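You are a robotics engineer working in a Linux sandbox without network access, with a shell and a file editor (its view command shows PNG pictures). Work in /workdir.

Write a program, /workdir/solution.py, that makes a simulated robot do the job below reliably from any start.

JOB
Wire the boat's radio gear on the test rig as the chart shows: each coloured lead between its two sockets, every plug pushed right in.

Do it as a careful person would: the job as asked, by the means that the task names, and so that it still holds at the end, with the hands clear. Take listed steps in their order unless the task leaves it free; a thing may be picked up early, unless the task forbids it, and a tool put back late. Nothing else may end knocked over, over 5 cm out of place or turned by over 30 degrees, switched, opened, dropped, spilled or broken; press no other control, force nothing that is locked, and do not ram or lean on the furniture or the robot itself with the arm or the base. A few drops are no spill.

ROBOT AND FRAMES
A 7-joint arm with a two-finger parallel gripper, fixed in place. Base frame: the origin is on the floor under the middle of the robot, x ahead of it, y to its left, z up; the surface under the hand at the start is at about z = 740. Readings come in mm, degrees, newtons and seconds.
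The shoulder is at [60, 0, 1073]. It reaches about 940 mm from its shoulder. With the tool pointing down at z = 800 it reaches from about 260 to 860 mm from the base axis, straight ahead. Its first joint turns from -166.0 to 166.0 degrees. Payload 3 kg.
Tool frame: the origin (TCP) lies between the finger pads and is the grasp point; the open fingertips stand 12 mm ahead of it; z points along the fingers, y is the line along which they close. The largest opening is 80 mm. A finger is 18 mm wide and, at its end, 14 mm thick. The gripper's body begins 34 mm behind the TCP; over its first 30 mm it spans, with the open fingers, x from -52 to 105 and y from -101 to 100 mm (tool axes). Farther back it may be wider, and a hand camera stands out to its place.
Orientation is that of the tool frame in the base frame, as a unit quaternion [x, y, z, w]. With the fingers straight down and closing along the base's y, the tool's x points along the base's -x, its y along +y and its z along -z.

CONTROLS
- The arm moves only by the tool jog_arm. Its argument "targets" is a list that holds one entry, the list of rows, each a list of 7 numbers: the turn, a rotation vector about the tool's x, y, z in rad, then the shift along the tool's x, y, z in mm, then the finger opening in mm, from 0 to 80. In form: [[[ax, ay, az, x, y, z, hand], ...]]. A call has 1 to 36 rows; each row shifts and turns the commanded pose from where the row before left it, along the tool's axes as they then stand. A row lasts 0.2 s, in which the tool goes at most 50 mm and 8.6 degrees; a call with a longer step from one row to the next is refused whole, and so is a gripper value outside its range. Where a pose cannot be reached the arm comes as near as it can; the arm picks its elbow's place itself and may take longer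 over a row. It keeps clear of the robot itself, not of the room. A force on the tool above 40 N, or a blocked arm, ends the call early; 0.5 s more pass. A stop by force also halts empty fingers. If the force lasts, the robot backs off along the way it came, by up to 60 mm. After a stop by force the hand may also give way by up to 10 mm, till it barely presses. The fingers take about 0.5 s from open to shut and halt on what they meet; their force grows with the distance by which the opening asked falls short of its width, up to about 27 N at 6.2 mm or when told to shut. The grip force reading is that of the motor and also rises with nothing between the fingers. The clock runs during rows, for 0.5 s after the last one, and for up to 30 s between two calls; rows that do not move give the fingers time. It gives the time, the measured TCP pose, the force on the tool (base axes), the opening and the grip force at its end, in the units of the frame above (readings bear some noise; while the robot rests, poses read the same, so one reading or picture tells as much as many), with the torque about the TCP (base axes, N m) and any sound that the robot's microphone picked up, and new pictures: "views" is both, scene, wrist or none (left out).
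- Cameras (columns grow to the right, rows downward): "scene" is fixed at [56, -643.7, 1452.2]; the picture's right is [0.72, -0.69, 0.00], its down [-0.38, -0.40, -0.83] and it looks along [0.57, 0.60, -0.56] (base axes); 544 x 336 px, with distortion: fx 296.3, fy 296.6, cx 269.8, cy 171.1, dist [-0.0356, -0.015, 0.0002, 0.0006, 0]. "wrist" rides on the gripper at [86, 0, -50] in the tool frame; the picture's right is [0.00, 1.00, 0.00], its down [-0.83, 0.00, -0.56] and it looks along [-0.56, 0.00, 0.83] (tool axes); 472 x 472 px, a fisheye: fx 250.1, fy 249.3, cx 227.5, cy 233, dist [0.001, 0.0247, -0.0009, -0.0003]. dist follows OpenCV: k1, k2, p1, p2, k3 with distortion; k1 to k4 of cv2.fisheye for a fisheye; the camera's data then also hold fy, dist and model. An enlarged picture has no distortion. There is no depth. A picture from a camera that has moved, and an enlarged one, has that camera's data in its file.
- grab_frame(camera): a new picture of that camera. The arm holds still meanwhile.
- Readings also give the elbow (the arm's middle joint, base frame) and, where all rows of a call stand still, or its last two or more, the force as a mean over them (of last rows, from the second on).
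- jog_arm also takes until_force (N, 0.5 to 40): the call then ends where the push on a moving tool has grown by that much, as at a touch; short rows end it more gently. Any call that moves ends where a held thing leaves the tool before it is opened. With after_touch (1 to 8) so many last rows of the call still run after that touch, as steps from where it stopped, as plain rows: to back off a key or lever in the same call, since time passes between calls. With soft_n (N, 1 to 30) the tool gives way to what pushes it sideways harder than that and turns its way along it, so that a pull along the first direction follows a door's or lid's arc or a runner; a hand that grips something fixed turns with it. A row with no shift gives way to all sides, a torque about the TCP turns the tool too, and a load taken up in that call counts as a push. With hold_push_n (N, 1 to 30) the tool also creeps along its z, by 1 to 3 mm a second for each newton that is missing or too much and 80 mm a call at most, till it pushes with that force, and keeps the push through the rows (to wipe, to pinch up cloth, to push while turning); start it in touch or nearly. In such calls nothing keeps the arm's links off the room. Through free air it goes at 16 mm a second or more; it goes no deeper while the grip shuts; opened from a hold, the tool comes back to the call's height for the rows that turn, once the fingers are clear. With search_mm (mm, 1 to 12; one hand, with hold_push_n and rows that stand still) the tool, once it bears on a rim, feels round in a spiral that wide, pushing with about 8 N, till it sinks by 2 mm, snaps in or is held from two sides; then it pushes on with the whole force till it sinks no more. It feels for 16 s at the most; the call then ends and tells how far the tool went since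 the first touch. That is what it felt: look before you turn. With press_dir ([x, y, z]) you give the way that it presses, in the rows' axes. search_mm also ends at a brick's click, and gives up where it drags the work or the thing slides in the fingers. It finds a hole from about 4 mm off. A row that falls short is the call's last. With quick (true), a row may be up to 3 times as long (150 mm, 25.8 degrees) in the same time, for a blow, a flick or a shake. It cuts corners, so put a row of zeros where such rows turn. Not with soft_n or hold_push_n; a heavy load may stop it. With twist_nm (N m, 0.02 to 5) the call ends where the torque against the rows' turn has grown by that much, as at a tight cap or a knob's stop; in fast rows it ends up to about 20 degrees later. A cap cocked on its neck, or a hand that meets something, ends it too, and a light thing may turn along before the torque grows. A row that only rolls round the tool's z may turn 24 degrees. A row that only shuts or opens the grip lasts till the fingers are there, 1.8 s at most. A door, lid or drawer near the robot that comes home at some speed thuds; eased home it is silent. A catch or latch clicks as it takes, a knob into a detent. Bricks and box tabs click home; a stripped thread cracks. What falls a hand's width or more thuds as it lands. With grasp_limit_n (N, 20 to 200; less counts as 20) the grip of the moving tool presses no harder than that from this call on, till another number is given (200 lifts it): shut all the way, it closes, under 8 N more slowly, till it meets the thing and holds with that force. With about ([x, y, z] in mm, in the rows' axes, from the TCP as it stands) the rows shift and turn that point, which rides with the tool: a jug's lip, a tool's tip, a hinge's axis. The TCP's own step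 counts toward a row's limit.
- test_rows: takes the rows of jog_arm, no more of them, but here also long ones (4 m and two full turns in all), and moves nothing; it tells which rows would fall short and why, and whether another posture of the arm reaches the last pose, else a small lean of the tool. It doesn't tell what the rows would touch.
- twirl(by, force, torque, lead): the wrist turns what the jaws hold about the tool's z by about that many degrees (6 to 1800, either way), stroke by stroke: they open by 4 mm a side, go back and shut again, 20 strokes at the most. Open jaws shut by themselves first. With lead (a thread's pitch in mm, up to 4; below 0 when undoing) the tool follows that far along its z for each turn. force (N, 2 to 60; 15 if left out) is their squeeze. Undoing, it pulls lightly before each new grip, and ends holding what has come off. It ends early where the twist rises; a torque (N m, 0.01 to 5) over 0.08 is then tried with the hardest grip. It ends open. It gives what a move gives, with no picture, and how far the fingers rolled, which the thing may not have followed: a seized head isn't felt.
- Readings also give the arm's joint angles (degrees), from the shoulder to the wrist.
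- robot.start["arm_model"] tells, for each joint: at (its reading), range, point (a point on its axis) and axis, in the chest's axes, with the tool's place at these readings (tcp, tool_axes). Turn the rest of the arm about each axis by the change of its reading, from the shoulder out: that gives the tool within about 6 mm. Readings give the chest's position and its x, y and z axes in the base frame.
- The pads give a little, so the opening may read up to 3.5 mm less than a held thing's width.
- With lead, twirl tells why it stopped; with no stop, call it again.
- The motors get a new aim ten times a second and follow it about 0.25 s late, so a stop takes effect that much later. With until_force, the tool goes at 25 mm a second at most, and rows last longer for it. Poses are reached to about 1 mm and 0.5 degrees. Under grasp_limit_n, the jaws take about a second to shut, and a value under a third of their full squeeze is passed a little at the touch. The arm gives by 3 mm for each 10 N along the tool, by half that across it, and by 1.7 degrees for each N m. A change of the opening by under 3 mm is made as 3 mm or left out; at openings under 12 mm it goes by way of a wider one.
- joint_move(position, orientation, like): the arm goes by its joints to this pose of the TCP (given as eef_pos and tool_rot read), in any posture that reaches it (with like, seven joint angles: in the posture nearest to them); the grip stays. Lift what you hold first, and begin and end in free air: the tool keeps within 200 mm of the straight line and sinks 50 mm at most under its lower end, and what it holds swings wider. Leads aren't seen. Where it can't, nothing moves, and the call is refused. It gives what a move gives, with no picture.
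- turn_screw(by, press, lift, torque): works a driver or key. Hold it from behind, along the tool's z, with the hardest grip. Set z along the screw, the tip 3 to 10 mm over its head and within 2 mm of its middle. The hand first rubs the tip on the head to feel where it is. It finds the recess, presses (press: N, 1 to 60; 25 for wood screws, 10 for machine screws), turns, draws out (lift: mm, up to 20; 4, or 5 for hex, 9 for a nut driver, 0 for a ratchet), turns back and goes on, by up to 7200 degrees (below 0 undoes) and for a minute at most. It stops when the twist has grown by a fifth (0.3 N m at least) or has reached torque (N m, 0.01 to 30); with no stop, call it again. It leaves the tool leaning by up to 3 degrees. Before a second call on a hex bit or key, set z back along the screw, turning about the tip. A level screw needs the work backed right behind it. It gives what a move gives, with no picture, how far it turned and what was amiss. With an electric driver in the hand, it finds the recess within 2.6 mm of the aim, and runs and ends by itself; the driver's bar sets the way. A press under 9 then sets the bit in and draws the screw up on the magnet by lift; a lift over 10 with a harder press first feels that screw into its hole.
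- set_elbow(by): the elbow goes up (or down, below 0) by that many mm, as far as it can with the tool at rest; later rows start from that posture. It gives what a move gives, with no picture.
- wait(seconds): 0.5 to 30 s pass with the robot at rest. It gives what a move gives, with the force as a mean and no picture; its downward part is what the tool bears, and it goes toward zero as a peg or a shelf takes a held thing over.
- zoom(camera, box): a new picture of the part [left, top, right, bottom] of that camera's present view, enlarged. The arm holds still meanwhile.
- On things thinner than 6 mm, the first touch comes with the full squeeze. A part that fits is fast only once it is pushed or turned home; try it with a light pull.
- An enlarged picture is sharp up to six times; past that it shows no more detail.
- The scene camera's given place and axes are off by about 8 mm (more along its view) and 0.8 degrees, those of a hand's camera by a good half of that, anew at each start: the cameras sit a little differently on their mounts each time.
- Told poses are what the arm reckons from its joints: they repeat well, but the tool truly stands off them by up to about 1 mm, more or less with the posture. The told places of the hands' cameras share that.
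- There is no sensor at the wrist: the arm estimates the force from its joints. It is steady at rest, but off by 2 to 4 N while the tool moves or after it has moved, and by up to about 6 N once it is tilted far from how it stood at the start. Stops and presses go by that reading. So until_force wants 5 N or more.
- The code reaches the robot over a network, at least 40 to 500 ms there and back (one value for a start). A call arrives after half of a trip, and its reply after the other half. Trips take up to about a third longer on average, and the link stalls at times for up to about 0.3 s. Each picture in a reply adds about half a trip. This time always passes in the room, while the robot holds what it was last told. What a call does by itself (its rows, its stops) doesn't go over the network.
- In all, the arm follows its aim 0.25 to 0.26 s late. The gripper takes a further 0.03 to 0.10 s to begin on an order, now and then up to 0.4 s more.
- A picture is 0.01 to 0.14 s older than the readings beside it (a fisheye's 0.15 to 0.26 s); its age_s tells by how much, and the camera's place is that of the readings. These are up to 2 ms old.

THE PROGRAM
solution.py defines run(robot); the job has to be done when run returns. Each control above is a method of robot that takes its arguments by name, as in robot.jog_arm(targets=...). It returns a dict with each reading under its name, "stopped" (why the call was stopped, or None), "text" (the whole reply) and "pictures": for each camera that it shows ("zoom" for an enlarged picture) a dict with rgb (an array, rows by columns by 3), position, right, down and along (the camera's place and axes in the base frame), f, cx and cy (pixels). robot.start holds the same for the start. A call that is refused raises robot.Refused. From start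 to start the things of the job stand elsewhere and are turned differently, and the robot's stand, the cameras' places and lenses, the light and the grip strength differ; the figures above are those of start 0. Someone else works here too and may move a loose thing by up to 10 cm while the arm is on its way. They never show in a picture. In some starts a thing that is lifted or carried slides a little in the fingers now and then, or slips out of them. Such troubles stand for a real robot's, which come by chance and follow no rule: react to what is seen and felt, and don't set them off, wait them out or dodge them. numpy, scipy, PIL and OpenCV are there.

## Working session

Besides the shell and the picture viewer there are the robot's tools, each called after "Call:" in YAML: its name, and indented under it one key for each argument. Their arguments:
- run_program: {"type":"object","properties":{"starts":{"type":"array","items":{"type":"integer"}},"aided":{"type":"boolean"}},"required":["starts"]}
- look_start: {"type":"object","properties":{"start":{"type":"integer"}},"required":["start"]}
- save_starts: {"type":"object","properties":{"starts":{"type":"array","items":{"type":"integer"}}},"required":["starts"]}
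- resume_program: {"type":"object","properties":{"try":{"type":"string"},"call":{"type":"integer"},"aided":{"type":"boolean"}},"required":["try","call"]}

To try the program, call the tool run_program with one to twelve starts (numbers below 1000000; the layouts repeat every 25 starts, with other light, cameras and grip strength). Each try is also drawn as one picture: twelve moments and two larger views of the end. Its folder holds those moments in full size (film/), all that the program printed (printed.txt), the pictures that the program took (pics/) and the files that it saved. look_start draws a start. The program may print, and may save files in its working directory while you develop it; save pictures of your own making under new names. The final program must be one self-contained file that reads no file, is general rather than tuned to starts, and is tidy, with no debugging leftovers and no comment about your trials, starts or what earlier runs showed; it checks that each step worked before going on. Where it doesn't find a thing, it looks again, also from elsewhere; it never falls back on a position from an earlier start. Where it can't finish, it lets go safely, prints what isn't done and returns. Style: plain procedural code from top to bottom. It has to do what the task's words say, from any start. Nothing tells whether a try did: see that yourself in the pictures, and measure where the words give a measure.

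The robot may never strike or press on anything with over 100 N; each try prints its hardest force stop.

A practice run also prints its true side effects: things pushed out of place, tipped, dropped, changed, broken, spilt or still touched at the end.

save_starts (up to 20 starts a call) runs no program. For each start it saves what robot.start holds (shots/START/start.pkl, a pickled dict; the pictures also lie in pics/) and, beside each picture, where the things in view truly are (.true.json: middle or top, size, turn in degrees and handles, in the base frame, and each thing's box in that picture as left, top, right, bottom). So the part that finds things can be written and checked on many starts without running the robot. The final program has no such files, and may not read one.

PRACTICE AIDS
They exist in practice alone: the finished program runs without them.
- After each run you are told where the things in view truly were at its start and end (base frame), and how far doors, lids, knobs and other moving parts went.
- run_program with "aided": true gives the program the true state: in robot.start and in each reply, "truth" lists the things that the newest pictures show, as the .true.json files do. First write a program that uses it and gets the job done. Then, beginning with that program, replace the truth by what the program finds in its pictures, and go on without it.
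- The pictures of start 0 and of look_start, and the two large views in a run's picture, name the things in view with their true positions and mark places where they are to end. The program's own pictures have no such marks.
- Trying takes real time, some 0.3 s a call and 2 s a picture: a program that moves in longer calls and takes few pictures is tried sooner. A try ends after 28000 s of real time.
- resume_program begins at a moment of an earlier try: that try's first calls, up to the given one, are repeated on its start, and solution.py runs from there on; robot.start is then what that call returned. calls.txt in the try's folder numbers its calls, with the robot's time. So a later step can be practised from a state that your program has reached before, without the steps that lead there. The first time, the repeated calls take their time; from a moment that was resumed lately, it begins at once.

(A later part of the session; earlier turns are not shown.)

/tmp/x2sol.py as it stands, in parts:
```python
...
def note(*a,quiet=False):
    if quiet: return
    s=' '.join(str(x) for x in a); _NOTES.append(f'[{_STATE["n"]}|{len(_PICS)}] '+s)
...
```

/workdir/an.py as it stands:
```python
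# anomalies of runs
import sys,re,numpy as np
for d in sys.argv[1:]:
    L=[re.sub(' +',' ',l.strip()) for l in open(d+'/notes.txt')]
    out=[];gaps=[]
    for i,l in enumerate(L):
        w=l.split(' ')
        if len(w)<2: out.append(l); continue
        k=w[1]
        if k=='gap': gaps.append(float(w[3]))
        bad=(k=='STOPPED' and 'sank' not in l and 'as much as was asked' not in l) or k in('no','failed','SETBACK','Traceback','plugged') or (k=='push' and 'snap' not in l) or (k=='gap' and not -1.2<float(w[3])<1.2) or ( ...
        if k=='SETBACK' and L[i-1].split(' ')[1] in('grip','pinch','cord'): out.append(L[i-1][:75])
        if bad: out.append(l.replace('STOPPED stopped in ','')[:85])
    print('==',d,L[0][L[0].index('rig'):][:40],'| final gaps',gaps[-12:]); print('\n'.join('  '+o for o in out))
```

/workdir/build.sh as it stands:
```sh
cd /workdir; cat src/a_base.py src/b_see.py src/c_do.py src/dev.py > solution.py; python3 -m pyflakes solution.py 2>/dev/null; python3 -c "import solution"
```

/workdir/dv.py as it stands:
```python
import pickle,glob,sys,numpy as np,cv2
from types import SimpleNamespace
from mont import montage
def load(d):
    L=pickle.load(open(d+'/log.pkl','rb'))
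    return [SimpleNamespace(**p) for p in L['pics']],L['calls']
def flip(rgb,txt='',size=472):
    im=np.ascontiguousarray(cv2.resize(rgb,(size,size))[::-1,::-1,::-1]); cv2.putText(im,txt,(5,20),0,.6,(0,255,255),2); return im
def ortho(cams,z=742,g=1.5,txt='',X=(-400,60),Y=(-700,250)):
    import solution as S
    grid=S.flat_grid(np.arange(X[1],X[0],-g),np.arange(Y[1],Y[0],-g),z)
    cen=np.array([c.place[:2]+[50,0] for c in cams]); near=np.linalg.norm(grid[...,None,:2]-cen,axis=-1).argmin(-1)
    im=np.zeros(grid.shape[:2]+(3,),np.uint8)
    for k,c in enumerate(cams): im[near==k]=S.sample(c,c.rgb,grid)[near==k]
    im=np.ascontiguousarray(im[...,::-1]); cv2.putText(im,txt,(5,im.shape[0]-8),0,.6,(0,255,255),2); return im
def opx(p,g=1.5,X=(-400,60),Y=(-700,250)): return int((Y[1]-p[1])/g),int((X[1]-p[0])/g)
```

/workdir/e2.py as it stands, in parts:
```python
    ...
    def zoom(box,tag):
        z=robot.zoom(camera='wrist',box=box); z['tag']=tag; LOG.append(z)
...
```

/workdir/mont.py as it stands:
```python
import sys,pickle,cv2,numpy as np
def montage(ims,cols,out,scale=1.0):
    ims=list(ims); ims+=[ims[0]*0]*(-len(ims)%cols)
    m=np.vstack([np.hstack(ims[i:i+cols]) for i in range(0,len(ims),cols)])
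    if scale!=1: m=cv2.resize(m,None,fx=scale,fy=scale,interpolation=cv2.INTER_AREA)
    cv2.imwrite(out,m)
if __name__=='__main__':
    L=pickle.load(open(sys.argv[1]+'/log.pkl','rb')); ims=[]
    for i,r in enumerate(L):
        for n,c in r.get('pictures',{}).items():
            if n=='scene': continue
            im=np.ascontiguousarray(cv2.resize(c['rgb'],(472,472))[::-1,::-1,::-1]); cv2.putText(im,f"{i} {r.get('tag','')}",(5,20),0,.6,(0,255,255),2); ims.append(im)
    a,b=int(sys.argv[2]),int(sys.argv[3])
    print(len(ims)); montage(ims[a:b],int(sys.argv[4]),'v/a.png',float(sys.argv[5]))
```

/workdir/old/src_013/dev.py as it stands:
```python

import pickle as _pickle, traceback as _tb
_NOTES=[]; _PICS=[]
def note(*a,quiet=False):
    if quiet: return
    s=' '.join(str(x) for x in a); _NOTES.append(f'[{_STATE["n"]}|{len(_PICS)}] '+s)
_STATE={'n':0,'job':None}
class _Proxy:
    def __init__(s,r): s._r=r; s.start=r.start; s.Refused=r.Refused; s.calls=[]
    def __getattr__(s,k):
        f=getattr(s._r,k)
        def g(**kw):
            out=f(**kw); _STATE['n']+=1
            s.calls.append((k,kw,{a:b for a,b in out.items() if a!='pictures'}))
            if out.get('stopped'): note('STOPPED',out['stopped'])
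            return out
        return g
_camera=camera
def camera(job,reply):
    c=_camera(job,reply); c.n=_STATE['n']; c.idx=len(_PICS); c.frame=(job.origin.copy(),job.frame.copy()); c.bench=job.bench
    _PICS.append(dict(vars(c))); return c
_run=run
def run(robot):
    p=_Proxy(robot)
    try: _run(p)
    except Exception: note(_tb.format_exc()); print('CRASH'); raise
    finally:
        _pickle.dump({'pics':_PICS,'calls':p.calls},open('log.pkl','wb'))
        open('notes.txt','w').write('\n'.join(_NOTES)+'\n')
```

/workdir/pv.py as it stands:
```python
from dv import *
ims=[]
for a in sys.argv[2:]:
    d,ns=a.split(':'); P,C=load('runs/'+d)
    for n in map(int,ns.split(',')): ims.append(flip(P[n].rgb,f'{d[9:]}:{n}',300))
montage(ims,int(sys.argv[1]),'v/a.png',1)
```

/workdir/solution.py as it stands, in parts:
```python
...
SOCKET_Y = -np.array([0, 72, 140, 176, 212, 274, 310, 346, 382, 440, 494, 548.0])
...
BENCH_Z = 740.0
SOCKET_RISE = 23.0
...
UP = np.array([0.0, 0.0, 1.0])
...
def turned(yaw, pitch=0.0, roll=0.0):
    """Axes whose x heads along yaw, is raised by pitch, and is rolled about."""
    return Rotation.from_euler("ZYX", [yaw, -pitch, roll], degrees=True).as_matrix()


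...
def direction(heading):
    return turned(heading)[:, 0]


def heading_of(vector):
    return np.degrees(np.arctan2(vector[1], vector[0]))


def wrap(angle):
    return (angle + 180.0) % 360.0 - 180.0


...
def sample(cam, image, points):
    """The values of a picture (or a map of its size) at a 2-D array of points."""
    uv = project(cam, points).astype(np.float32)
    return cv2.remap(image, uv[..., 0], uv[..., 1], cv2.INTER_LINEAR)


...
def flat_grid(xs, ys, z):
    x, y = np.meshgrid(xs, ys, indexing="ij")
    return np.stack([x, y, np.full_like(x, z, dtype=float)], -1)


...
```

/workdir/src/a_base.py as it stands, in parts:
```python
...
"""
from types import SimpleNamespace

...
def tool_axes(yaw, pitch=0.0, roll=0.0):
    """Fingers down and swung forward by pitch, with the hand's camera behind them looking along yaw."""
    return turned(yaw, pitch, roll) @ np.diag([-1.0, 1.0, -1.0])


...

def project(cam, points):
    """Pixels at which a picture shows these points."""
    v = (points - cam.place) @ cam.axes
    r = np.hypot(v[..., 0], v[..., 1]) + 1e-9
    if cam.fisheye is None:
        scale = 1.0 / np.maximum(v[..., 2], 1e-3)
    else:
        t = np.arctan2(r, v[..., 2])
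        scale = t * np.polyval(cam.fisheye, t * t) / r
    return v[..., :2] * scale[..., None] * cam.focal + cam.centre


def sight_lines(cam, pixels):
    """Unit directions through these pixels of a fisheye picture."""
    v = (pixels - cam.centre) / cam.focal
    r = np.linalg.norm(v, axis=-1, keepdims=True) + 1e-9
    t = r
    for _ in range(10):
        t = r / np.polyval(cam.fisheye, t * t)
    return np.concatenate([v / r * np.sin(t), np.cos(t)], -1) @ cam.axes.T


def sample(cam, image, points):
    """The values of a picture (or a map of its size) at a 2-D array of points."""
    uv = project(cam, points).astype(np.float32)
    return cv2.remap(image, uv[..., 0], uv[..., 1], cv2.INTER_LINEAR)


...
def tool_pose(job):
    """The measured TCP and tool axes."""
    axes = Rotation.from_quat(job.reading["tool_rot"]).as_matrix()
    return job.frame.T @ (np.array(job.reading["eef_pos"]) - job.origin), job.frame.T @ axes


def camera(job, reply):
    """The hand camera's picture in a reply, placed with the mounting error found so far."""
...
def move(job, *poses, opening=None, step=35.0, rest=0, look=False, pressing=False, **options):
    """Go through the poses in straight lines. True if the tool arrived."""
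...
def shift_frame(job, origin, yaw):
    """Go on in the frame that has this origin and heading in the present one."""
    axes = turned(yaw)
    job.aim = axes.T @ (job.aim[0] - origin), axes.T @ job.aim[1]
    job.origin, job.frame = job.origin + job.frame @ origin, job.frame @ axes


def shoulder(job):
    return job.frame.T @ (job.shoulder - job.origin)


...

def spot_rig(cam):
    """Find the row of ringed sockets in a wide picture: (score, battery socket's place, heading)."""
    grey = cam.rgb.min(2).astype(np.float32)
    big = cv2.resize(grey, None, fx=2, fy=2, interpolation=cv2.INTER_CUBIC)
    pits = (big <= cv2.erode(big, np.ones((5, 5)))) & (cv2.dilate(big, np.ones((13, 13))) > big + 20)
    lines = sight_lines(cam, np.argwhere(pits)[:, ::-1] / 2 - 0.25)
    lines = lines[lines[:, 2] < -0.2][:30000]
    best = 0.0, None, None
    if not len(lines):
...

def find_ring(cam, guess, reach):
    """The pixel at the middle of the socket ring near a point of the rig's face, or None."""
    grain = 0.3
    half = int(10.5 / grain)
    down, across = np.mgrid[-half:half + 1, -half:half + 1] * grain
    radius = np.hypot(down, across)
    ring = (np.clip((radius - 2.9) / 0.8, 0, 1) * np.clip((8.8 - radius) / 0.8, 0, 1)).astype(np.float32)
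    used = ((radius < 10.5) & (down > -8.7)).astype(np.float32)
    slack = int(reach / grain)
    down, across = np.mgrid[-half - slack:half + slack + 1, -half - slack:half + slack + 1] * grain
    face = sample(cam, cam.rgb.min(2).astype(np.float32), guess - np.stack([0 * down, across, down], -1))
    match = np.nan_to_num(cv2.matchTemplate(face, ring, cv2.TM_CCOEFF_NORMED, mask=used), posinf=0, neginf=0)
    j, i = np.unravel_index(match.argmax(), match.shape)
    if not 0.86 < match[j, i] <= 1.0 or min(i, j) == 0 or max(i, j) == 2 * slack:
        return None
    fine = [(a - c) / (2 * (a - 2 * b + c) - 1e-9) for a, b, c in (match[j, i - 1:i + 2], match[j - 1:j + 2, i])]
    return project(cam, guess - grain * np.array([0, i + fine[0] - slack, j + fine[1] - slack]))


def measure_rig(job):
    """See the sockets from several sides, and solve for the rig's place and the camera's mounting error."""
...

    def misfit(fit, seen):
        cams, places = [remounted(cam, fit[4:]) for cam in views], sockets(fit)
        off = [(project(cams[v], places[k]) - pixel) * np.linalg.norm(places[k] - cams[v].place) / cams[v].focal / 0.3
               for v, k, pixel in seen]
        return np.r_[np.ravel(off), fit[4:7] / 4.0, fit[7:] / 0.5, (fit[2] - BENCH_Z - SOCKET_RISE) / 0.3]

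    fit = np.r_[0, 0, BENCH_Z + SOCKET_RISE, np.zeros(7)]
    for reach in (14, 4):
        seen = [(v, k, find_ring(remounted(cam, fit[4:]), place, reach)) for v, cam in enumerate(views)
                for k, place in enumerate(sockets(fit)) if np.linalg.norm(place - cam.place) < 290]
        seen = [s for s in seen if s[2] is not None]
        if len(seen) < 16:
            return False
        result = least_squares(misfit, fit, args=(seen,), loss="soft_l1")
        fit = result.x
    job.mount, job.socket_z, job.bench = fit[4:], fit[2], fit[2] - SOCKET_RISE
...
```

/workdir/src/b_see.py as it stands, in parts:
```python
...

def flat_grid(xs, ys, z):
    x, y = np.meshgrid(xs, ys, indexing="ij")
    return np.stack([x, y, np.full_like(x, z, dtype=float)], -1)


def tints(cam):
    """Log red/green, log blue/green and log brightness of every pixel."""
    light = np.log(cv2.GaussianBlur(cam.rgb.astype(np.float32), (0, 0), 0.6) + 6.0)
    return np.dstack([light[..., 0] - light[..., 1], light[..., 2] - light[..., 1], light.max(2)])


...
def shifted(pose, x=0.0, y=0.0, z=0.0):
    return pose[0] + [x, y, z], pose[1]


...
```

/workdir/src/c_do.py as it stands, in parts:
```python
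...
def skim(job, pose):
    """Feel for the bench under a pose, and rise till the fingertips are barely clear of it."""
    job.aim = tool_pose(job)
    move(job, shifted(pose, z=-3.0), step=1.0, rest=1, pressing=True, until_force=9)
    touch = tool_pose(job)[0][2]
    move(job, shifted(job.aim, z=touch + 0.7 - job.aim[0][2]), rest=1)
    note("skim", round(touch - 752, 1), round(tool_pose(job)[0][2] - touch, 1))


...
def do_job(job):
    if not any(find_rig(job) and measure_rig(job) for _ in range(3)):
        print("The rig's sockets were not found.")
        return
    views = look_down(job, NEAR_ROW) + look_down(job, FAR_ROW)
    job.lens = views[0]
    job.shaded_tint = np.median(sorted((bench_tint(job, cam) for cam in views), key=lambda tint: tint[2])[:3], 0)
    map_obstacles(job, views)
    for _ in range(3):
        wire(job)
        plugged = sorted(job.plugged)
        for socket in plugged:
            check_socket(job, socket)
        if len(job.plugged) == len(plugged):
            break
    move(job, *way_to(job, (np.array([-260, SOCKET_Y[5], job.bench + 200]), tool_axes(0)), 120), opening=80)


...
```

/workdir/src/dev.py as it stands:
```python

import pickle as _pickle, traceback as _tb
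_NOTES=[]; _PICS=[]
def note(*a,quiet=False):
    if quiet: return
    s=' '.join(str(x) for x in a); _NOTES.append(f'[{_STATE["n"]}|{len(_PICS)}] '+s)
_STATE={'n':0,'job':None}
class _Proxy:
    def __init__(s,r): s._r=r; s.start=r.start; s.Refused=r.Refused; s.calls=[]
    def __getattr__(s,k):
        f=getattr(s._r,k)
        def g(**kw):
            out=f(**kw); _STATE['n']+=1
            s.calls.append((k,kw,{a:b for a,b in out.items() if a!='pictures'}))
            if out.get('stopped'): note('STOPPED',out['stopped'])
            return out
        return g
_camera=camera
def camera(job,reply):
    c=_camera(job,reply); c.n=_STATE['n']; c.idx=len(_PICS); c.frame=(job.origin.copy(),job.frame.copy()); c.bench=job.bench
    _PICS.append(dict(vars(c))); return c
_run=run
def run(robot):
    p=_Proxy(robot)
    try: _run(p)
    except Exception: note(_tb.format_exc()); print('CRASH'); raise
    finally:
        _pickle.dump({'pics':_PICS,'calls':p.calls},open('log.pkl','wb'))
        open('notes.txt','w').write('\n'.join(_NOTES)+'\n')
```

View /workdir/v/a.png

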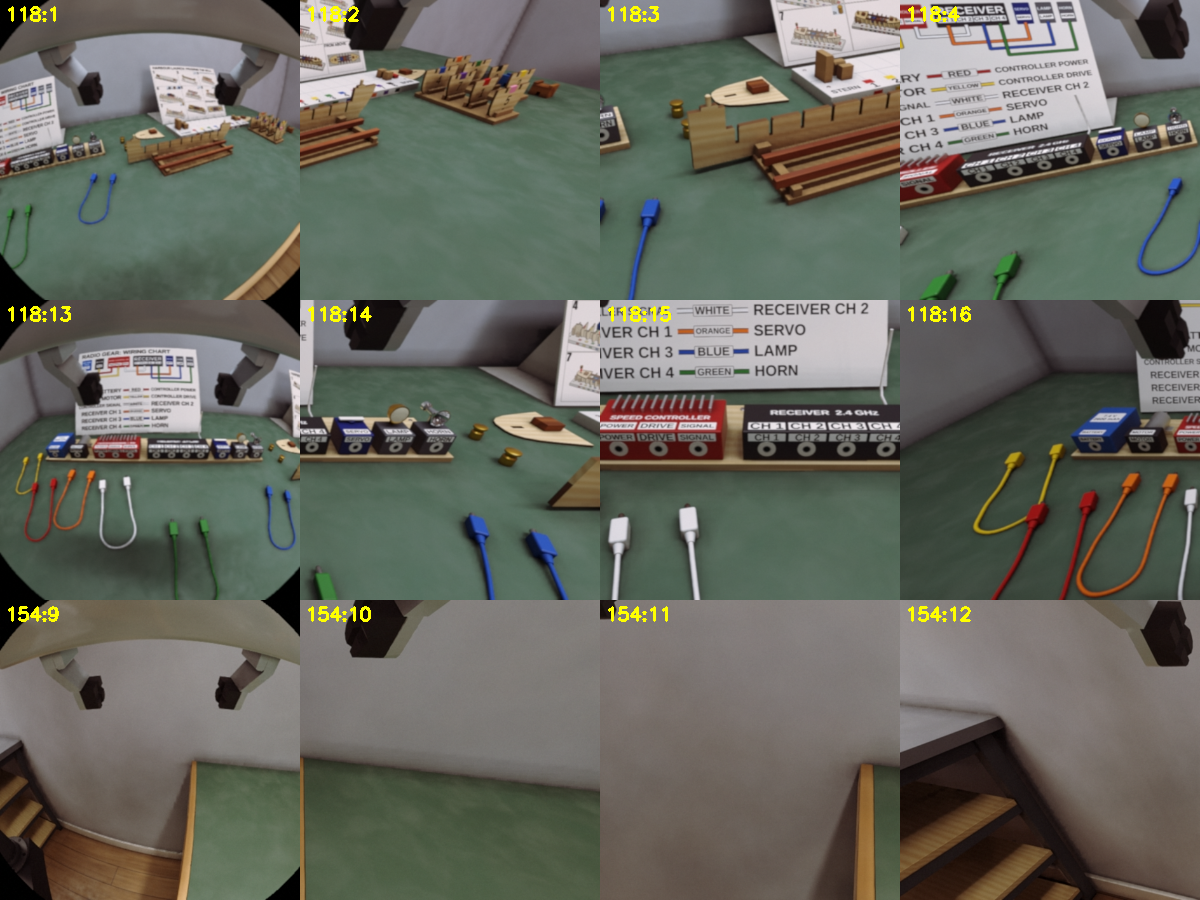

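```bash
cd /workdir && cat > fr.py <<'EOF'
from dv import *
import solution as S, json, time
from solution import *
from multiprocessing import Pool
cv2.setNumThreads(1)
def ring_spots(cam):
    """Places at the sockets' height where a picture shows a pale ring with a dark hole, and how well for each facing."""
    grey = cam.rgb.min(2).astype(np.float32)
    grid = cam.place * [1, 1, 0] + flat_grid(np.arange(-900, 900, 1.5), np.arange(-900, 900, 1.5), BENCH_Z + SOCKET_RISE)
    flat = sample(cam, grey, grid)
    pits = (flat > 0) & (flat <= cv2.erode(flat, np.ones((3, 3)))) & (cv2.dilate(flat, np.ones((7, 7))) > flat + 20)
    holes = grid[pits][:30000]
    on, off = np.radians(np.arange(0, 360, 30)), np.radians([-10, 20, 55, 90, 125, 160, 190])
    probes = np.r_[np.zeros(4), 5.8 * np.exp(1j * on), 11.0 * np.exp(1j * off)]
    pattern = np.r_[np.zeros(4), np.ones(len(on)), np.zeros(len(off))]
    pattern = (pattern - pattern.mean()) / np.linalg.norm(pattern - pattern.mean())
    match = np.zeros((len(FACINGS), len(holes)))
    for k, yaw in enumerate(FACINGS):
        right = -turned(yaw)[:, 1]
        if len(holes):
            seen = sample(cam, grey, holes[:, None] + np.outer(probes.real, right) - np.outer(probes.imag, UP))
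            seen -= seen.mean(1, keepdims=True)
            match[k] = seen @ pattern / (np.linalg.norm(seen, axis=1) + 20) * ((holes - cam.place) @ direction(yaw) > 100)
    return holes * [1, 1, 0], match
FACINGS = np.arange(-180, 180, 15)
def spot_rig(views):
    holes, matches = zip(*map(ring_spots, views))
    holes, matches = np.vstack(holes), np.hstack(matches)
    spans = SOCKET_Y[:, None] - SOCKET_Y
    best = 0.0, None, None
    for yaw, match in zip(FACINGS, matches):
        right = -turned(yaw)[:, 1]
        good = [k for k in np.argsort(-match)[:50] if match[k] > 0.4]
        spots = holes[good]
        for a in spots:
            for b in spots:
                span = np.linalg.norm(b - a)
                if span < 100 or (b - a) @ right < 0.98 * span:
                    continue
                for i, j in np.argwhere(abs(spans - span) < 0.06 * span):
                    row = a + np.outer(spans[i], (b - a) / spans[i, j])
                    off_row = np.linalg.norm(row[:, None] - spots, axis=2)
                    score = (match[good] * np.exp(-(off_row / 5) ** 2)).max(1).sum()
                    if score > best[0]:
                        battery = (row[0] + row[-1]) / 2 + (b - a) / span * SOCKET_Y[-1] / 2
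                        best = score, battery, wrap(heading_of(b - a) + 90)
    return best
R=json.load(open('rigs.json'))
def one(d):
    P,C=load(d); x,y,a=R[str(int(d.split('start')[1])%25)]; out=[]
    for name,V in (('0',P[2:5]),('-50',P[6:9]),('50',P[10:13]),('front',P[14:17]),('fish',P[17:18])):
        t=time.time(); s,o,yaw=spot_rig(V); t=time.time()-t
        if o is None: out.append(f'{name}: none'); continue
        if name in('front','fish'): e=o; ey=yaw
        else: e=turned(a).T@(o-[x,y,0]); ey=yaw-a
        out.append(f'{name}: {s:.1f} ({e[0]:.0f},{e[1]:.0f},{ey:.0f}) {t:.0f}s')
    return d[9:]+'  '+' | '.join(out)
if __name__=='__main__':
    for o in Pool(2).map(one,sys.argv[1:]): print(o)
EOF
sh build.sh; OMP_NUM_THREADS=1 python3 fr.py runs/026_*
```

```text
start118  0: 7.1 (-4,-4,0) 1s | -50: 2.4 (-15,-684,0) 1s | 50: 9.7 (0,-1,0) 1s | front: 10.5 (-1,-2,0) 1s | fish: 8.9 (-2,-3,0) 0s
start120  0: 1.8 (-87,249,20) 1s | -50: 10.4 (-1,-6,0) 1s | 50: none | front: 10.3 (0,-0,-0) 1s | fish: 10.0 (-0,-2,-0) 1s
start123  0: 5.6 (-10,6,1) 1s | -50: 10.0 (-13,8,1) 1s | 50: none | front: 10.1 (-12,-0,1) 1s | fish: 9.2 (-10,0,0) 0s
start145  0: 10.1 (-10,-5,0) 1s | -50: 6.7 (-12,-6,-0) 1s | 50: 10.0 (-8,-1,0) 1s | front: 9.9 (-6,-3,0) 1s | fish: 9.0 (-9,-3,0) 0s
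start154  0: 1.8 (-160,133,51) 1s | -50: 10.1 (2,-6,1) 1s | 50: 1.0 (-629,26,132) 1s | front: 10.2 (-1,-5,0) 1s | fish: 10.2 (-3,-5,0) 0s
start159  0: 9.9 (0,1,0) 1s | -50: 5.9 (4,5,-0) 1s | 50: 9.8 (2,-3,-0) 1s | front: 10.0 (1,0,-0) 1s | fish: 9.3 (1,-1,-0) 0s
start22  0: 2.6 (-3,22,1) 1s | -50: 8.9 (-3,13,2) 1s | 50: 0.9 (-504,39,101) 0s | front: 10.1 (-1,6,1) 1s | fish: 10.3 (-5,5,1) 1s
start60  0: 6.0 (-19,9,0) 1s | -50: 7.8 (-15,15,-2) 1s | 50: none | front: 10.1 (-12,1,-1) 1s | fish: 9.8 (-13,-1,-1) 0s
```

```bash
cd /workdir && python3 - <<'EOF'
a=open('src/a_base.py').read()
old=a[a.index('def sight_lines(cam, pixels):'):a.index('def sample(cam, image, points):')]
a=a.replace(old,'')
old=a[a.index('def spot_rig(cam):'):a.index('def find_ring(cam, guess, reach):')]
new='''FACINGS = np.arange(-180, 180, 15)


def ring_spots(cam):
    """The dark spots that a picture shows at the sockets' height, and how like a socket each is for every facing."""
    grey, span = cam.rgb.min(2).astype(np.float32), np.arange(-900, 900, 1.5)
    grid = cam.place * [1, 1, 0] + flat_grid(span, span, BENCH_Z + SOCKET_RISE)
    flat = sample(cam, grey, grid)
    pits = (flat > 0) & (flat <= cv2.erode(flat, np.ones((3, 3)))) & (cv2.dilate(flat, np.ones((7, 7))) > flat + 20)
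    holes = grid[pits][:30000]
    on, off = np.radians(np.arange(0, 360, 30)), np.radians([-10, 20, 55, 90, 125, 160, 190])
    probes = np.r_[np.zeros(4), 5.8 * np.exp(1j * on), 11.0 * np.exp(1j * off)]
    pattern = np.r_[np.zeros(4), np.ones(len(on)), np.zeros(len(off))]
    pattern = (pattern - pattern.mean()) / np.linalg.norm(pattern - pattern.mean())
    match = np.zeros((len(FACINGS), len(holes)))
    for k, yaw in enumerate(FACINGS if len(holes) else []):
        seen = sample(cam, grey, holes[:, None] + np.outer(probes.real, direction(yaw - 90)) - np.outer(probes.imag, UP))
        seen -= seen.mean(1, keepdims=True)
        match[k] = seen @ pattern / (np.linalg.norm(seen, axis=1) + 20) * ((holes - cam.place) @ direction(yaw) > 100)
    return holes * [1, 1, 0], match


def spot_rig(views):
    """Find the row of ringed sockets in these pictures: (score, battery socket's place, heading)."""
    holes, matches = zip(*map(ring_spots, views))
    holes, spans = np.vstack(holes), SOCKET_Y[:, None] - SOCKET_Y
    best = 0.0, None, None
    for yaw, match in zip(FACINGS, np.hstack(matches)):
        good = [k for k in np.argsort(-match)[:50] if match[k] > 0.4]
        spots, right = holes[good], direction(yaw - 90)
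        for a, b in permutations(spots, 2):
            span = np.linalg.norm(b - a)
            if span < 100 or (b - a) @ right < 0.98 * span:
                continue
            for i, j in np.argwhere(abs(spans - span) < 0.06 * span):
                row = a + np.outer(spans[i], (b - a) / spans[i, j])
                off_row = np.linalg.norm(row[:, None] - spots, axis=2)
                score = (match[good] * np.exp(-(off_row / 5) ** 2)).max(1).sum()
                if score > best[0]:
                    battery = (row[0] + row[-1]) / 2 + (b - a) / span * SOCKET_Y[-1] / 2
                    best = score, battery, wrap(heading_of(b - a) + 90)
    return best


def look_for_rig(job, pose):
    """Go to a pose, and look for the sockets in three enlarged parts of the view."""
    move(job, pose, rest=2)
    boxes = [[left, 145, left + 166, 311] for left in (0, 152, 304)]
    return spot_rig([camera(job, job.robot.zoom(camera="wrist", box=box)) for box in boxes])


def find_rig(job, lookout):
    """Look round from a place in the base frame till the sockets are seen, then check from in front of them."""
    for turn in (0, -55, 55):
        place = job.frame.T @ (lookout - job.origin)
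        score, origin, yaw = look_for_rig(job, (place, tool_axes(heading_of(place - shoulder(job)) + turn, 25)))
        note("spot", turn, round(score, 1))
        if score > 5.0 and 450 < (origin - shoulder(job)) @ direction(yaw) < 900:
            shift_frame(job, origin, yaw)
            score, origin, yaw = look_for_rig(job, (np.array([-200, SOCKET_Y[5], BENCH_Z + 230]), tool_axes(0, 20)))
            note("front", round(score, 1))
            if score > 7.0:
                shift_frame(job, origin, yaw)
                return True
    return False


'''
a=a.replace(old,new)
a=a.replace('from types import SimpleNamespace','from itertools import permutations\nfrom types import SimpleNamespace')
a=a.replace('for reach in (14, 4):','for reach in (15, 6, 4):')
b=open('src/b_see.py').read()
fg=b[b.index('def flat_grid(xs, ys, z):'):b.index('def tints(cam):')]
b=b.replace(fg,''); open('src/b_see.py','w').write(b)
a=a.replace('def project(cam, points):',fg+'def project(cam, points):')
open('src/a_base.py','w').write(a)
c=open('src/c_do.py').read()
c=c.replace('''    if not any(find_rig(job) and measure_rig(job) for _ in range(3)):
''','''    x, y, _ = job.robot.start["eef_pos"]
    lookouts = np.array([[x, y, 250.0], [450.0, 0.0, 250.0], [x, y, 300.0]]) + BENCH_Z * UP
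    if not any(find_rig(job, lookout) and measure_rig(job) for lookout in lookouts):
''')
c=c.replace('''    move(job, shifted(job.aim, z=touch + 0.7 - job.aim[0][2]), rest=1)
''','''    move(job, shifted(job.aim, z=touch + 0.6 - job.aim[0][2]), rest=2, pressing=True)
    for _ in range(4):
        if tool_pose(job)[0][2] < touch + 0.3:
            move(job, shifted(job.aim, z=0.5), rest=2, pressing=True)
''')
open('src/c_do.py','w').write(c)
s=open('an.py').read().replace("L[0][L[0].index('rig'):][:40]","'rig'"); open('an.py','w').write(s)
EOF
sh build.sh; python3 pv.py 4 021_start56:162,163,164,179
```

```text
(no output)
```

View /workdir/v/a.png

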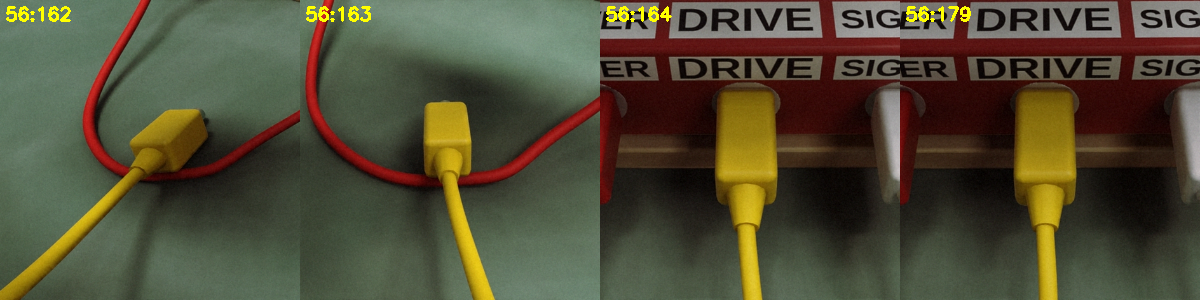

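```bash
cd /workdir && cp solution.py old/sol_027.py
```

```text
(no output)
```

Call:
run_program:
  starts: [60,118,123,145,22,102,150,122,130,144]

```text
start 60: the program ran to its end; ended at 88 s after 52 calls; force stops 0; side effects: none; picture: runs/027_start60/film.png
truly, at the start (base frame, mm): red lead middle [533.0, 322.0, 743.0]; red plug middle [620.0, 323.0, 746.0], turned -106.0 degrees; red plug middle [606.0, 273.0, 747.0], turned -106.0 degrees; yellow lead middle [631.0, 365.0, 743.0]; yellow plug middle [704.0, 406.0, 746.0], turned -72.0 degrees; yellow plug middle [720.0, 357.0, 746.0], turned -72.0 degrees; white lead middle [560.0, 93.0, 743.0]; white plug middle [647.0, 100.0, 746.0], turned -103.0 degrees; white plug middle [636.0, 49.0, 746.0], turned -103.0 degrees; orange lead middle [602.0, 269.0, 743.0]; orange plug middle [688.0, 257.0, 746.0], turned -116.0 degrees; orange plug middle [666.0, 210.0, 746.0], turned -116.0 degrees; blue lead middle [586.0, -237.0, 743.0]; blue plug middle [669.0, -232.0, 746.0], turned -103.0 degrees; blue plug middle [666.0, -275.0, 746.0], turned -103.0 degrees; green lead middle [597.0, -152.0, 743.0]
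truly, at the end (base frame, mm): red lead middle [533.0, 322.0, 743.0]; red plug middle [620.0, 323.0, 746.0], turned -106.0 degrees; red plug middle [606.0, 273.0, 747.0], turned -106.0 degrees; yellow lead middle [631.0, 365.0, 743.0]; yellow plug middle [704.0, 406.0, 746.0], turned -72.0 degrees; yellow plug middle [720.0, 357.0, 746.0], turned -72.0 degrees; white lead middle [560.0, 93.0, 743.0]; white plug middle [647.0, 100.0, 746.0], turned -103.0 degrees; white plug middle [636.0, 49.0, 746.0], turned -103.0 degrees; orange lead middle [602.0, 269.0, 743.0]; orange plug middle [688.0, 257.0, 746.0], turned -116.0 degrees; orange plug middle [666.0, 210.0, 746.0], turned -116.0 degrees; blue lead middle [586.0, -237.0, 743.0]; blue plug middle [669.0, -232.0, 746.0], turned -103.0 degrees; blue plug middle [666.0, -275.0, 746.0], turned -103.0 degrees; green lead middle [597.0, -152.0, 743.0]
The rig's sockets were not found.
Not done: the red lead is not right in the battery socket.
Not done: the yellow lead is not right in the motor socket.
Not done: the red lead is not right in the controller power socket.
Not done: the yellow lead is not right in the controller drive socket.
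Not done: the white lead is not right in the controller signal socket.
Not done: the orange lead is not right in the receiver ch 1 socket.
Not done: the white lead is not right in the receiver ch 2 socket.
Not done: the blue lead is not right in the receiver ch 3 socket.
Not done: the green lead is not right in the receiver ch 4 socket.
Not done: the orange lead is not right in the servo socket.
Not done: the blue lead is not right in the lamp socket.
Not done: the green lead is not right in the horn socket.
setbacks 0 moves 0

start 118: the program ran to its end; ended at 1058 s after 400 calls; force stops 0; side effects: none; picture: runs/027_start118/film.png
truly, at the start (base frame, mm): red lead middle [565.0, 375.0, 743.0]; red plug middle [634.0, 427.0, 746.0], turned -69.0 degrees; red plug middle [653.0, 379.0, 746.0], turned -71.0 degrees; yellow lead middle [664.0, 478.0, 743.0]; yellow plug middle [731.0, 534.0, 746.0], turned -67.0 degrees; yellow plug middle [752.0, 486.0, 746.0], turned -67.0 degrees; white lead middle [581.0, 213.0, 743.0]; white plug middle [658.0, 256.0, 746.0], turned -78.0 degrees; white plug middle [669.0, 205.0, 746.0], turned -78.0 degrees; orange lead middle [602.0, 314.0, 743.0]; orange plug middle [686.0, 342.0, 746.0], turned -89.0 degrees; orange plug middle [685.0, 290.0, 746.0], turned -90.0 degrees; blue lead middle [540.0, -100.0, 743.0]; blue plug middle [627.0, -109.0, 746.0], turned -114.0 degrees; blue plug middle [606.0, -157.0, 746.0], turned -114.0 degrees; green lead middle [479.0, 89.0, 743.0]
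truly, at the end (base frame, mm): red lead middle [655.0, 347.0, 753.0]; red plug middle [732.0, 418.0, 764.0], turned -90.0 degrees; red plug middle [732.0, 278.0, 763.0], turned -90.0 degrees; yellow lead middle [651.0, 296.0, 752.0]; yellow plug middle [732.0, 346.0, 763.0], turned -90.0 degrees; yellow plug middle [732.0, 242.0, 763.0], turned -90.0 degrees; white lead middle [650.0, 156.0, 755.0]; white plug middle [732.0, 206.0, 764.0], turned -90.0 degrees; white plug middle [732.0, 108.0, 763.0], turned -90.0 degrees; orange lead middle [659.0, 61.0, 754.0]; orange plug middle [732.0, 144.0, 764.0], turned -90.0 degrees; orange plug middle [732.0, -22.0, 763.0], turned -90.0 degrees; blue lead middle [656.0, -2.0, 752.0]; blue plug middle [731.0, 72.0, 764.0], turned -90.0 degrees; blue plug middle [732.0, -76.0, 763.0], turned -90.0 degrees; green lead middle [659.0, -48.0, 754.0]
setbacks 1 moves 6

start 123: the program ran to its end; ended at 1348 s after 521 calls; force stops 0; side effects: none; picture: runs/027_start123/film.png
truly, at the start (base frame, mm): red lead middle [287.0, 514.0, 744.0]; red plug middle [292.0, 602.0, 746.0], turned -20.0 degrees; red plug middle [341.0, 584.0, 747.0], turned -20.0 degrees; yellow lead middle [192.0, 673.0, 743.0]; yellow plug middle [237.0, 748.0, 746.0], turned -48.0 degrees; yellow plug middle [272.0, 710.0, 746.0], turned -48.0 degrees; white lead middle [430.0, 417.0, 743.0]; white plug middle [470.0, 464.0, 746.0], turned -26.0 degrees; white plug middle [517.0, 441.0, 746.0], turned -26.0 degrees; orange lead middle [337.0, 579.0, 744.0]; orange plug middle [376.0, 662.0, 746.0], turned -51.0 degrees; orange plug middle [409.0, 621.0, 746.0], turned -51.0 degrees; blue lead middle [538.0, 263.0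, 743.0]; blue plug middle [599.0, 325.0, 746.0], turned -62.0 degrees; blue plug middle [624.0, 279.0, 746.0], turned -62.0 degrees; green lead middle [411.0, 313.0, 743.0]
truly, at the end (base frame, mm): red lead middle [358.0, 638.0, 762.0]; red plug middle [363.0, 742.0, 763.0], turned -45.0 degrees; red plug middle [462.0, 643.0, 764.0], turned -45.0 degrees; yellow lead middle [396.0, 596.0, 751.0]; yellow plug middle [488.0, 618.0, 763.0], turned -45.0 degrees; white lead middle [481.0, 523.0, 754.0]; white plug middle [513.0, 592.0, 763.0], turned -45.0 degrees; white plug middle [582.0, 523.0, 763.0], turned -45.0 degrees; orange lead middle [567.0, 436.0, 754.0]; orange plug middle [557.0, 548.0, 763.0], turned -45.0 degrees; orange plug middle [674.0, 431.0, 763.0], turned -45.0 degrees; blue lead middle [607.0, 392.0, 751.0]; blue plug middle [608.0, 497.0, 763.0], turned -45.0 degrees; blue plug middle [713.0, 393.0, 763.0], turned -45.0 degrees; green lead middle [641.0, 361.0, 753.0]; green plug middle [633.0, 472.0, 763.0], turned -45.0 degrees
setbacks 3 moves 13

start 145: the program ran to its end; ended at 985 s after 399 calls; force stops 0; side effects: none; picture: runs/027_start145/film.png
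truly, at the start (base frame, mm): red lead middle [303.0, 491.0, 743.0]; red plug middle [364.0, 553.0, 746.0], turned -62.0 degrees; red plug middle [389.0, 507.0, 746.0], turned -62.0 degrees; yellow lead middle [373.0, 640.0, 743.0]; yellow plug middle [367.0, 727.0, 746.0], turned -14.0 degrees; yellow plug middle [417.0, 715.0, 746.0], turned -14.0 degrees; white lead middle [501.0, 389.0, 743.0]; white plug middle [531.0, 471.0, 746.0], turned -37.0 degrees; white plug middle [573.0, 440.0, 746.0], turned -37.0 degrees; orange lead middle [411.0, 526.0, 743.0]; orange plug middle [474.0, 587.0, 746.0], turned -63.0 degrees; orange plug middle [498.0, 541.0, 746.0], turned -63.0 degrees; blue lead middle [754.0, 110.0, 743.0]; blue plug middle [798.0, 185.0, 746.0], turned -48.0 degrees; blue plug middle [833.0, 147.0, 746.0], turned -48.0 degrees; green lead middle [543.0, 304.0, 743.0]
truly, at the end (base frame, mm): red lead middle [464.0, 532.0, 754.0]; red plug middle [469.0, 636.0, 764.0], turned -45.0 degrees; red plug middle [568.0, 537.0, 763.0], turned -45.0 degrees; yellow lead middle [499.0, 491.0, 757.0]; yellow plug middle [593.0, 512.0, 764.0], turned -45.0 degrees; white lead middle [599.0, 392.0, 752.0]; white plug middle [619.0, 486.0, 764.0], turned -45.0 degrees; white plug middle [688.0, 417.0, 763.0], turned -45.0 degrees; orange lead middle [670.0, 332.0, 755.0]; orange plug middle [663.0, 442.0, 764.0], turned -44.0 degrees; blue lead middle [714.0, 285.0, 753.0]; blue plug middle [714.0, 391.0, 763.0], turned -44.0 degrees; blue plug middle [818.0, 287.0, 764.0], turned -45.0 degrees; green lead middle [747.0, 256.0, 752.0]; green plug middle [739.0, 366.0, 763.0], turned -45.0 degrees; green plug middle [857.0, 249.0, 764.0], turned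 -45.0 degrees
setbacks 0 moves 7

start 22: the program ran to its end; ended at 1070 s after 460 calls; force stops 0; side effects: none; picture: runs/027_start22/film.png
truly, at the start (base frame, mm): red lead middle [536.0, 367.0, 743.0]; red plug middle [623.0, 377.0, 746.0], turned -100.0 degrees; red plug middle [613.0, 326.0, 746.0], turned -100.0 degrees; yellow lead middle [613.0, 512.0, 743.0]; yellow plug middle [701.0, 509.0, 746.0], turned -109.0 degrees; yellow plug middle [684.0, 460.0, 746.0], turned -109.0 degrees; white lead middle [600.0, 53.0, 744.0]; white plug middle [672.0, 97.0, 746.0], turned -71.0 degrees; white plug middle [689.0, 48.0, 746.0], turned -71.0 degrees; orange lead middle [611.0, 178.0, 743.0]; orange plug middle [696.0, 196.0, 746.0], turned -96.0 degrees; orange plug middle [691.0, 144.0, 746.0], turned -96.0 degrees; blue lead middle [559.0, -207.0, 743.0]; blue plug middle [628.0, -154.0, 746.0], turned -70.0 degrees; blue plug middle [646.0, -203.0, 746.0], turned -69.0 degrees; green lead middle [542.0, -51.0, 743.0]
truly, at the end (base frame, mm): red lead middle [654.0, 298.0, 758.0]; red plug middle [732.0, 368.0, 764.0], turned -90.0 degrees; red plug middle [731.0, 228.0, 764.0], turned -90.0 degrees; yellow lead middle [650.0, 244.0, 761.0]; yellow plug middle [732.0, 296.0, 763.0], turned -90.0 degrees; yellow plug middle [732.0, 192.0, 763.0], turned -90.0 degrees; white lead middle [651.0, 111.0, 753.0]; white plug middle [731.0, 156.0, 764.0], turned -90.0 degrees; white plug middle [732.0, 58.0, 763.0], turned -90.0 degrees; orange lead middle [658.0, 11.0, 760.0]; orange plug middle [732.0, 94.0, 763.0], turned -90.0 degrees; orange plug middle [731.0, -72.0, 764.0], turned -90.0 degrees; blue lead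 middle [655.0, -53.0, 764.0]; blue plug middle [731.0, 22.0, 764.0], turned -90.0 degrees; blue plug middle [731.0, -126.0, 764.0], turned -90.0 degrees; green lead middle [658.0, -98.0, 756.0]
setbacks 1 moves 9

start 102: the program ran to its end; ended at 5910 s after 1796 calls; force stops 0; side effects: none; picture: runs/027_start102/film.png
truly, at the start (base frame, mm): red lead middle [348.0, 480.0, 743.0]; red plug middle [394.0, 554.0, 746.0], turned -49.0 degrees; red plug middle [429.0, 515.0, 746.0], turned -49.0 degrees; yellow lead middle [388.0, 637.0, 743.0]; yellow plug middle [403.0, 723.0, 746.0], turned -28.0 degrees; yellow plug middle [449.0, 699.0, 746.0], turned -28.0 degrees; white lead middle [500.0, 360.0, 744.0]; white plug middle [531.0, 442.0, 747.0], turned -37.0 degrees; white plug middle [572.0, 410.0, 746.0], turned -38.0 degrees; orange lead middle [511.0, 435.0, 743.0]; orange plug middle [541.0, 517.0, 746.0], turned -38.0 degrees; orange plug middle [582.0, 485.0, 746.0], turned -38.0 degrees; blue lead middle [733.0, 105.0, 743.0]; blue plug middle [781.0, 178.0, 746.0], turned -50.0 degrees; blue plug middle [814.0, 138.0, 746.0], turned -50.0 degrees; green lead middle [625.0, 303.0, 743.0]
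truly, at the end (base frame, mm): red lead middle [326.0, 403.0, 748.0]; red plug middle [341.0, 500.0, 748.0], turned -35.0 degrees; red plug middle [373.0, 448.0, 749.0], turned 10.0 degrees; yellow lead middle [388.0, 637.0, 743.0]; yellow plug middle [403.0, 723.0, 746.0], turned -28.0 degrees; yellow plug middle [449.0, 699.0, 746.0], turned -28.0 degrees; white lead middle [548.0, 264.0, 765.0]; white plug middle [635.0, 259.0, 746.0], turned 28.0 degrees; white plug middle [525.0, 343.0, 751.0], turned 100.0 degrees; orange lead middle [449.0, 401.0, 751.0]; orange plug middle [400.0, 455.0, 746.0], turned -98.0 degrees; orange plug middle [385.0, 417.0, 746.0], turned -71.0 degrees; blue lead middle [600.0, 114.0, 744.0]; blue plug middle [643.0, 182.0, 749.0], turned -58.0 degrees; blue plug middle [693.0, 132.0, 747.0], turned -69.0 degrees; green lead middle [624.0, 6.0, 756.0]
Not done: the red lead is not right in the battery socket.
Not done: the yellow lead is not right in the motor socket.
Not done: the red lead is not right in the controller power socket.
Not done: the yellow lead is not right in the controller drive socket.
Not done: the white lead is not right in the controller signal socket.
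Not done: the orange lead is not right in the receiver ch 1 socket.
Not done: the white lead is not right in the receiver ch 2 socket.
Not done: the blue lead is not right in the receiver ch 3 socket.
Not done: the green lead is not right in the receiver ch 4 socket.
Not done: the orange lead is not right in the servo socket.
Not done: the blue lead is not right in the lamp socket.
Not done: the green lead is not right in the horn socket.
setbacks 68 moves 20

start 150: the program ran to its end; ended at 1336 s after 576 calls; force stops 0; side effects: none; picture: runs/027_start150/film.png
truly, at the start (base frame, mm): red lead middle [519.0, 374.0, 743.0]; red plug middle [590.0, 424.0, 747.0], turned -72.0 degrees; red plug middle [606.0, 374.0, 746.0], turned -72.0 degrees; yellow lead middle [591.0, 435.0, 743.0]; yellow plug middle [676.0, 459.0, 746.0], turned -92.0 degrees; yellow plug middle [674.0, 407.0, 746.0], turned -92.0 degrees; white lead middle [591.0, 78.0, 743.0]; white plug middle [659.0, 133.0, 746.0], turned -68.0 degrees; white plug middle [679.0, 85.0, 746.0], turned -68.0 degrees; orange lead middle [617.0, 207.0, 743.0]; orange plug middle [701.0, 232.0, 746.0], turned -91.0 degrees; orange plug middle [700.0, 180.0, 746.0], turned -91.0 degrees; blue lead middle [553.0, -159.0, 743.0]; blue plug middle [629.0, -117.0, 746.0], turned -78.0 degrees; blue plug middle [640.0, -168.0, 746.0], turned -78.0 degrees; green lead middle [546.0, -2.0, 743.0]
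truly, at the end (base frame, mm): red lead middle [655.0, 348.0, 752.0]; red plug middle [732.0, 418.0, 763.0], turned -90.0 degrees; red plug middle [732.0, 278.0, 764.0], turned -90.0 degrees; yellow lead middle [651.0, 294.0, 754.0]; yellow plug middle [732.0, 346.0, 763.0], turned -90.0 degrees; yellow plug middle [732.0, 242.0, 763.0], turned -90.0 degrees; white lead middle [651.0, 159.0, 753.0]; white plug middle [732.0, 206.0, 763.0], turned -90.0 degrees; white plug middle [732.0, 108.0, 763.0], turned -90.0 degrees; orange lead middle [659.0, 61.0, 753.0]; orange plug middle [731.0, 144.0, 763.0], turned -90.0 degrees; blue lead middle [656.0, -3.0, 752.0]; blue plug middle [732.0, 72.0, 763.0], turned -90.0 degrees; blue plug middle [732.0, -76.0, 763.0], turned -90.0 degrees; green lead middle [659.0, -48.0, 752.0]; green plug middle [732.0, 36.0, 763.0], turned -90.0 degrees
setbacks 3 moves 12

start 122: the program ran to its end; ended at 1088 s after 422 calls; force stops 0; side effects: none; picture: runs/027_start122/film.png
truly, at the start (base frame, mm): red lead middle [536.0, 368.0, 743.0]; red plug middle [623.0, 377.0, 746.0], turned -100.0 degrees; red plug middle [613.0, 326.0, 746.0], turned -100.0 degrees; yellow lead middle [613.0, 512.0, 743.0]; yellow plug middle [701.0, 510.0, 746.0], turned -109.0 degrees; yellow plug middle [683.0, 460.0, 746.0], turned -109.0 degrees; white lead middle [600.0, 53.0, 744.0]; white plug middle [672.0, 98.0, 746.0], turned -71.0 degrees; white plug middle [689.0, 48.0, 746.0], turned -71.0 degrees; orange lead middle [611.0, 178.0, 743.0]; orange plug middle [696.0, 196.0, 746.0], turned -96.0 degrees; orange plug middle [691.0, 145.0, 746.0], turned -96.0 degrees; blue lead middle [559.0, -207.0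, 743.0]; blue plug middle [628.0, -154.0, 746.0], turned -69.0 degrees; blue plug middle [646.0, -202.0, 746.0], turned -69.0 degrees; green lead middle [542.0, -51.0, 743.0]
truly, at the end (base frame, mm): red lead middle [655.0, 297.0, 752.0]; red plug middle [732.0, 368.0, 763.0], turned -90.0 degrees; red plug middle [731.0, 228.0, 763.0], turned -90.0 degrees; yellow lead middle [651.0, 244.0, 752.0]; yellow plug middle [732.0, 192.0, 763.0], turned -90.0 degrees; white lead middle [651.0, 110.0, 753.0]; white plug middle [731.0, 156.0, 764.0], turned -89.0 degrees; white plug middle [732.0, 58.0, 763.0], turned -90.0 degrees; orange lead middle [658.0, 10.0, 759.0]; orange plug middle [731.0, 94.0, 764.0], turned -90.0 degrees; orange plug middle [732.0, -72.0, 763.0], turned -90.0 degrees; blue lead middle [656.0, -53.0, 755.0]; blue plug middle [731.0, 22.0, 764.0], turned -90.0 degrees; blue plug middle [731.0, -126.0, 764.0], turned -90.0 degrees; green lead middle [659.0, -99.0, 753.0]; green plug middle [732.0, -14.0, 763.0], turned -90.0 degrees
setbacks 0 moves 8

start 130: the program ran to its end; ended at 962 s after 375 calls; force stops 0; side effects: none; picture: runs/027_start130/film.png
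truly, at the start (base frame, mm): red lead middle [587.0, 220.0, 743.0]; red plug middle [654.0, 277.0, 746.0], turned -66.0 degrees; red plug middle [675.0, 229.0, 746.0], turned -66.0 degrees; yellow lead middle [645.0, 360.0, 743.0]; yellow plug middle [724.0, 397.0, 746.0], turned -83.0 degrees; yellow plug middle [731.0, 345.0, 746.0], turned -83.0 degrees; white lead middle [548.0, 29.0, 743.0]; white plug middle [633.0, 50.0, 746.0], turned -93.0 degrees; white plug middle [630.0, -2.0, 746.0], turned -93.0 degrees; orange lead middle [620.0, 113.0, 743.0]; orange plug middle [704.0, 139.0, 746.0], turned -91.0 degrees; orange plug middle [703.0, 87.0, 746.0], turned -91.0 degrees; blue lead middle [495.0, -302.0, 743.0]; blue plug middle [556.0, -240.0, 746.0], turned -62.0 degrees; blue plug middle [581.0, -285.0, 746.0], turned -62.0 degrees; green lead middle [588.0, -64.0, 743.0]
truly, at the end (base frame, mm): red lead middle [655.0, 197.0, 753.0]; red plug middle [731.0, 267.0, 764.0], turned -89.0 degrees; red plug middle [732.0, 128.0, 764.0], turned -90.0 degrees; yellow lead middle [651.0, 144.0, 752.0]; yellow plug middle [732.0, 196.0, 763.0], turned -90.0 degrees; yellow plug middle [732.0, 92.0, 763.0], turned -90.0 degrees; white lead middle [650.0, 6.0, 754.0]; white plug middle [732.0, 56.0, 764.0], turned -90.0 degrees; white plug middle [731.0, -42.0, 763.0], turned -90.0 degrees; orange lead middle [659.0, -89.0, 755.0]; orange plug middle [731.0, -6.0, 763.0], turned -90.0 degrees; orange plug middle [731.0, -172.0, 764.0], turned -90.0 degrees; blue lead middle [656.0, -152.0, 752.0]; blue plug middle [731.0, -78.0, 764.0], turned -90.0 degrees; blue plug middle [731.0, -226.0, 764.0], turned -90.0 degrees; green lead middle [658.0,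 -196.0, 755.0]
setbacks 0 moves 6

start 144: the program ran to its end; ended at 915 s after 396 calls; force stops 0; side effects: none; picture: runs/027_start144/film.png
truly, at the start (base frame, mm): red lead middle [685.0, -153.0, 743.0]; red plug middle [750.0, -213.0, 746.0], turned -150.0 degrees; red plug middle [705.0, -239.0, 746.0], turned -150.0 degrees; yellow lead middle [813.0, -197.0, 743.0]; yellow plug middle [900.0, -191.0, 746.0], turned -103.0 degrees; yellow plug middle [888.0, -241.0, 746.0], turned -103.0 degrees; white lead middle [539.0, -373.0, 743.0]; white plug middle [616.0, -415.0, 746.0], turned -135.0 degrees; white plug middle [579.0, -451.0, 746.0], turned -135.0 degrees; orange lead middle [578.0, -272.0, 743.0]; orange plug middle [652.0, -320.0, 746.0], turned -141.0 degrees; orange plug middle [611.0, -353.0, 746.0], turned -141.0 degrees; blue lead middle [345.0, -607.0, 743.0]; blue plug middle [422.0, -648.0, 746.0], turned -135.0 degrees; blue plug middle [385.0, -685.0, 746.0], turned -135.0 degrees; green lead middle [436.0, -369.0, 743.0]
truly, at the end (base frame, mm): red lead middle [708.0, -288.0, 755.0]; red plug middle [813.0, -292.0, 764.0], turned -135.0 degrees; red plug middle [714.0, -391.0, 764.0], turned -135.0 degrees; yellow lead middle [668.0, -323.0, 752.0]; yellow plug middle [762.0, -343.0, 764.0], turned -135.0 degrees; yellow plug middle [689.0, -417.0, 763.0], turned -135.0 degrees; white lead middle [570.0, -421.0, 753.0]; white plug middle [663.0, -442.0, 764.0], turned -135.0 degrees; white plug middle [594.0, -512.0, 764.0], turned -135.0 degrees; orange lead middle [510.0, -493.0, 753.0]; orange plug middle [619.0, -486.0, 764.0], turned -135.0 degrees; orange plug middle [502.0, -603.0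, 764.0], turned -135.0 degrees; blue lead middle [462.0, -537.0, 753.0]; blue plug middle [568.0, -537.0, 764.0], turned -135.0 degrees; blue plug middle [464.0, -642.0, 763.0], turned -135.0 degrees; green lead middle [432.0, -571.0, 752.0]
setbacks 0 moves 7
```

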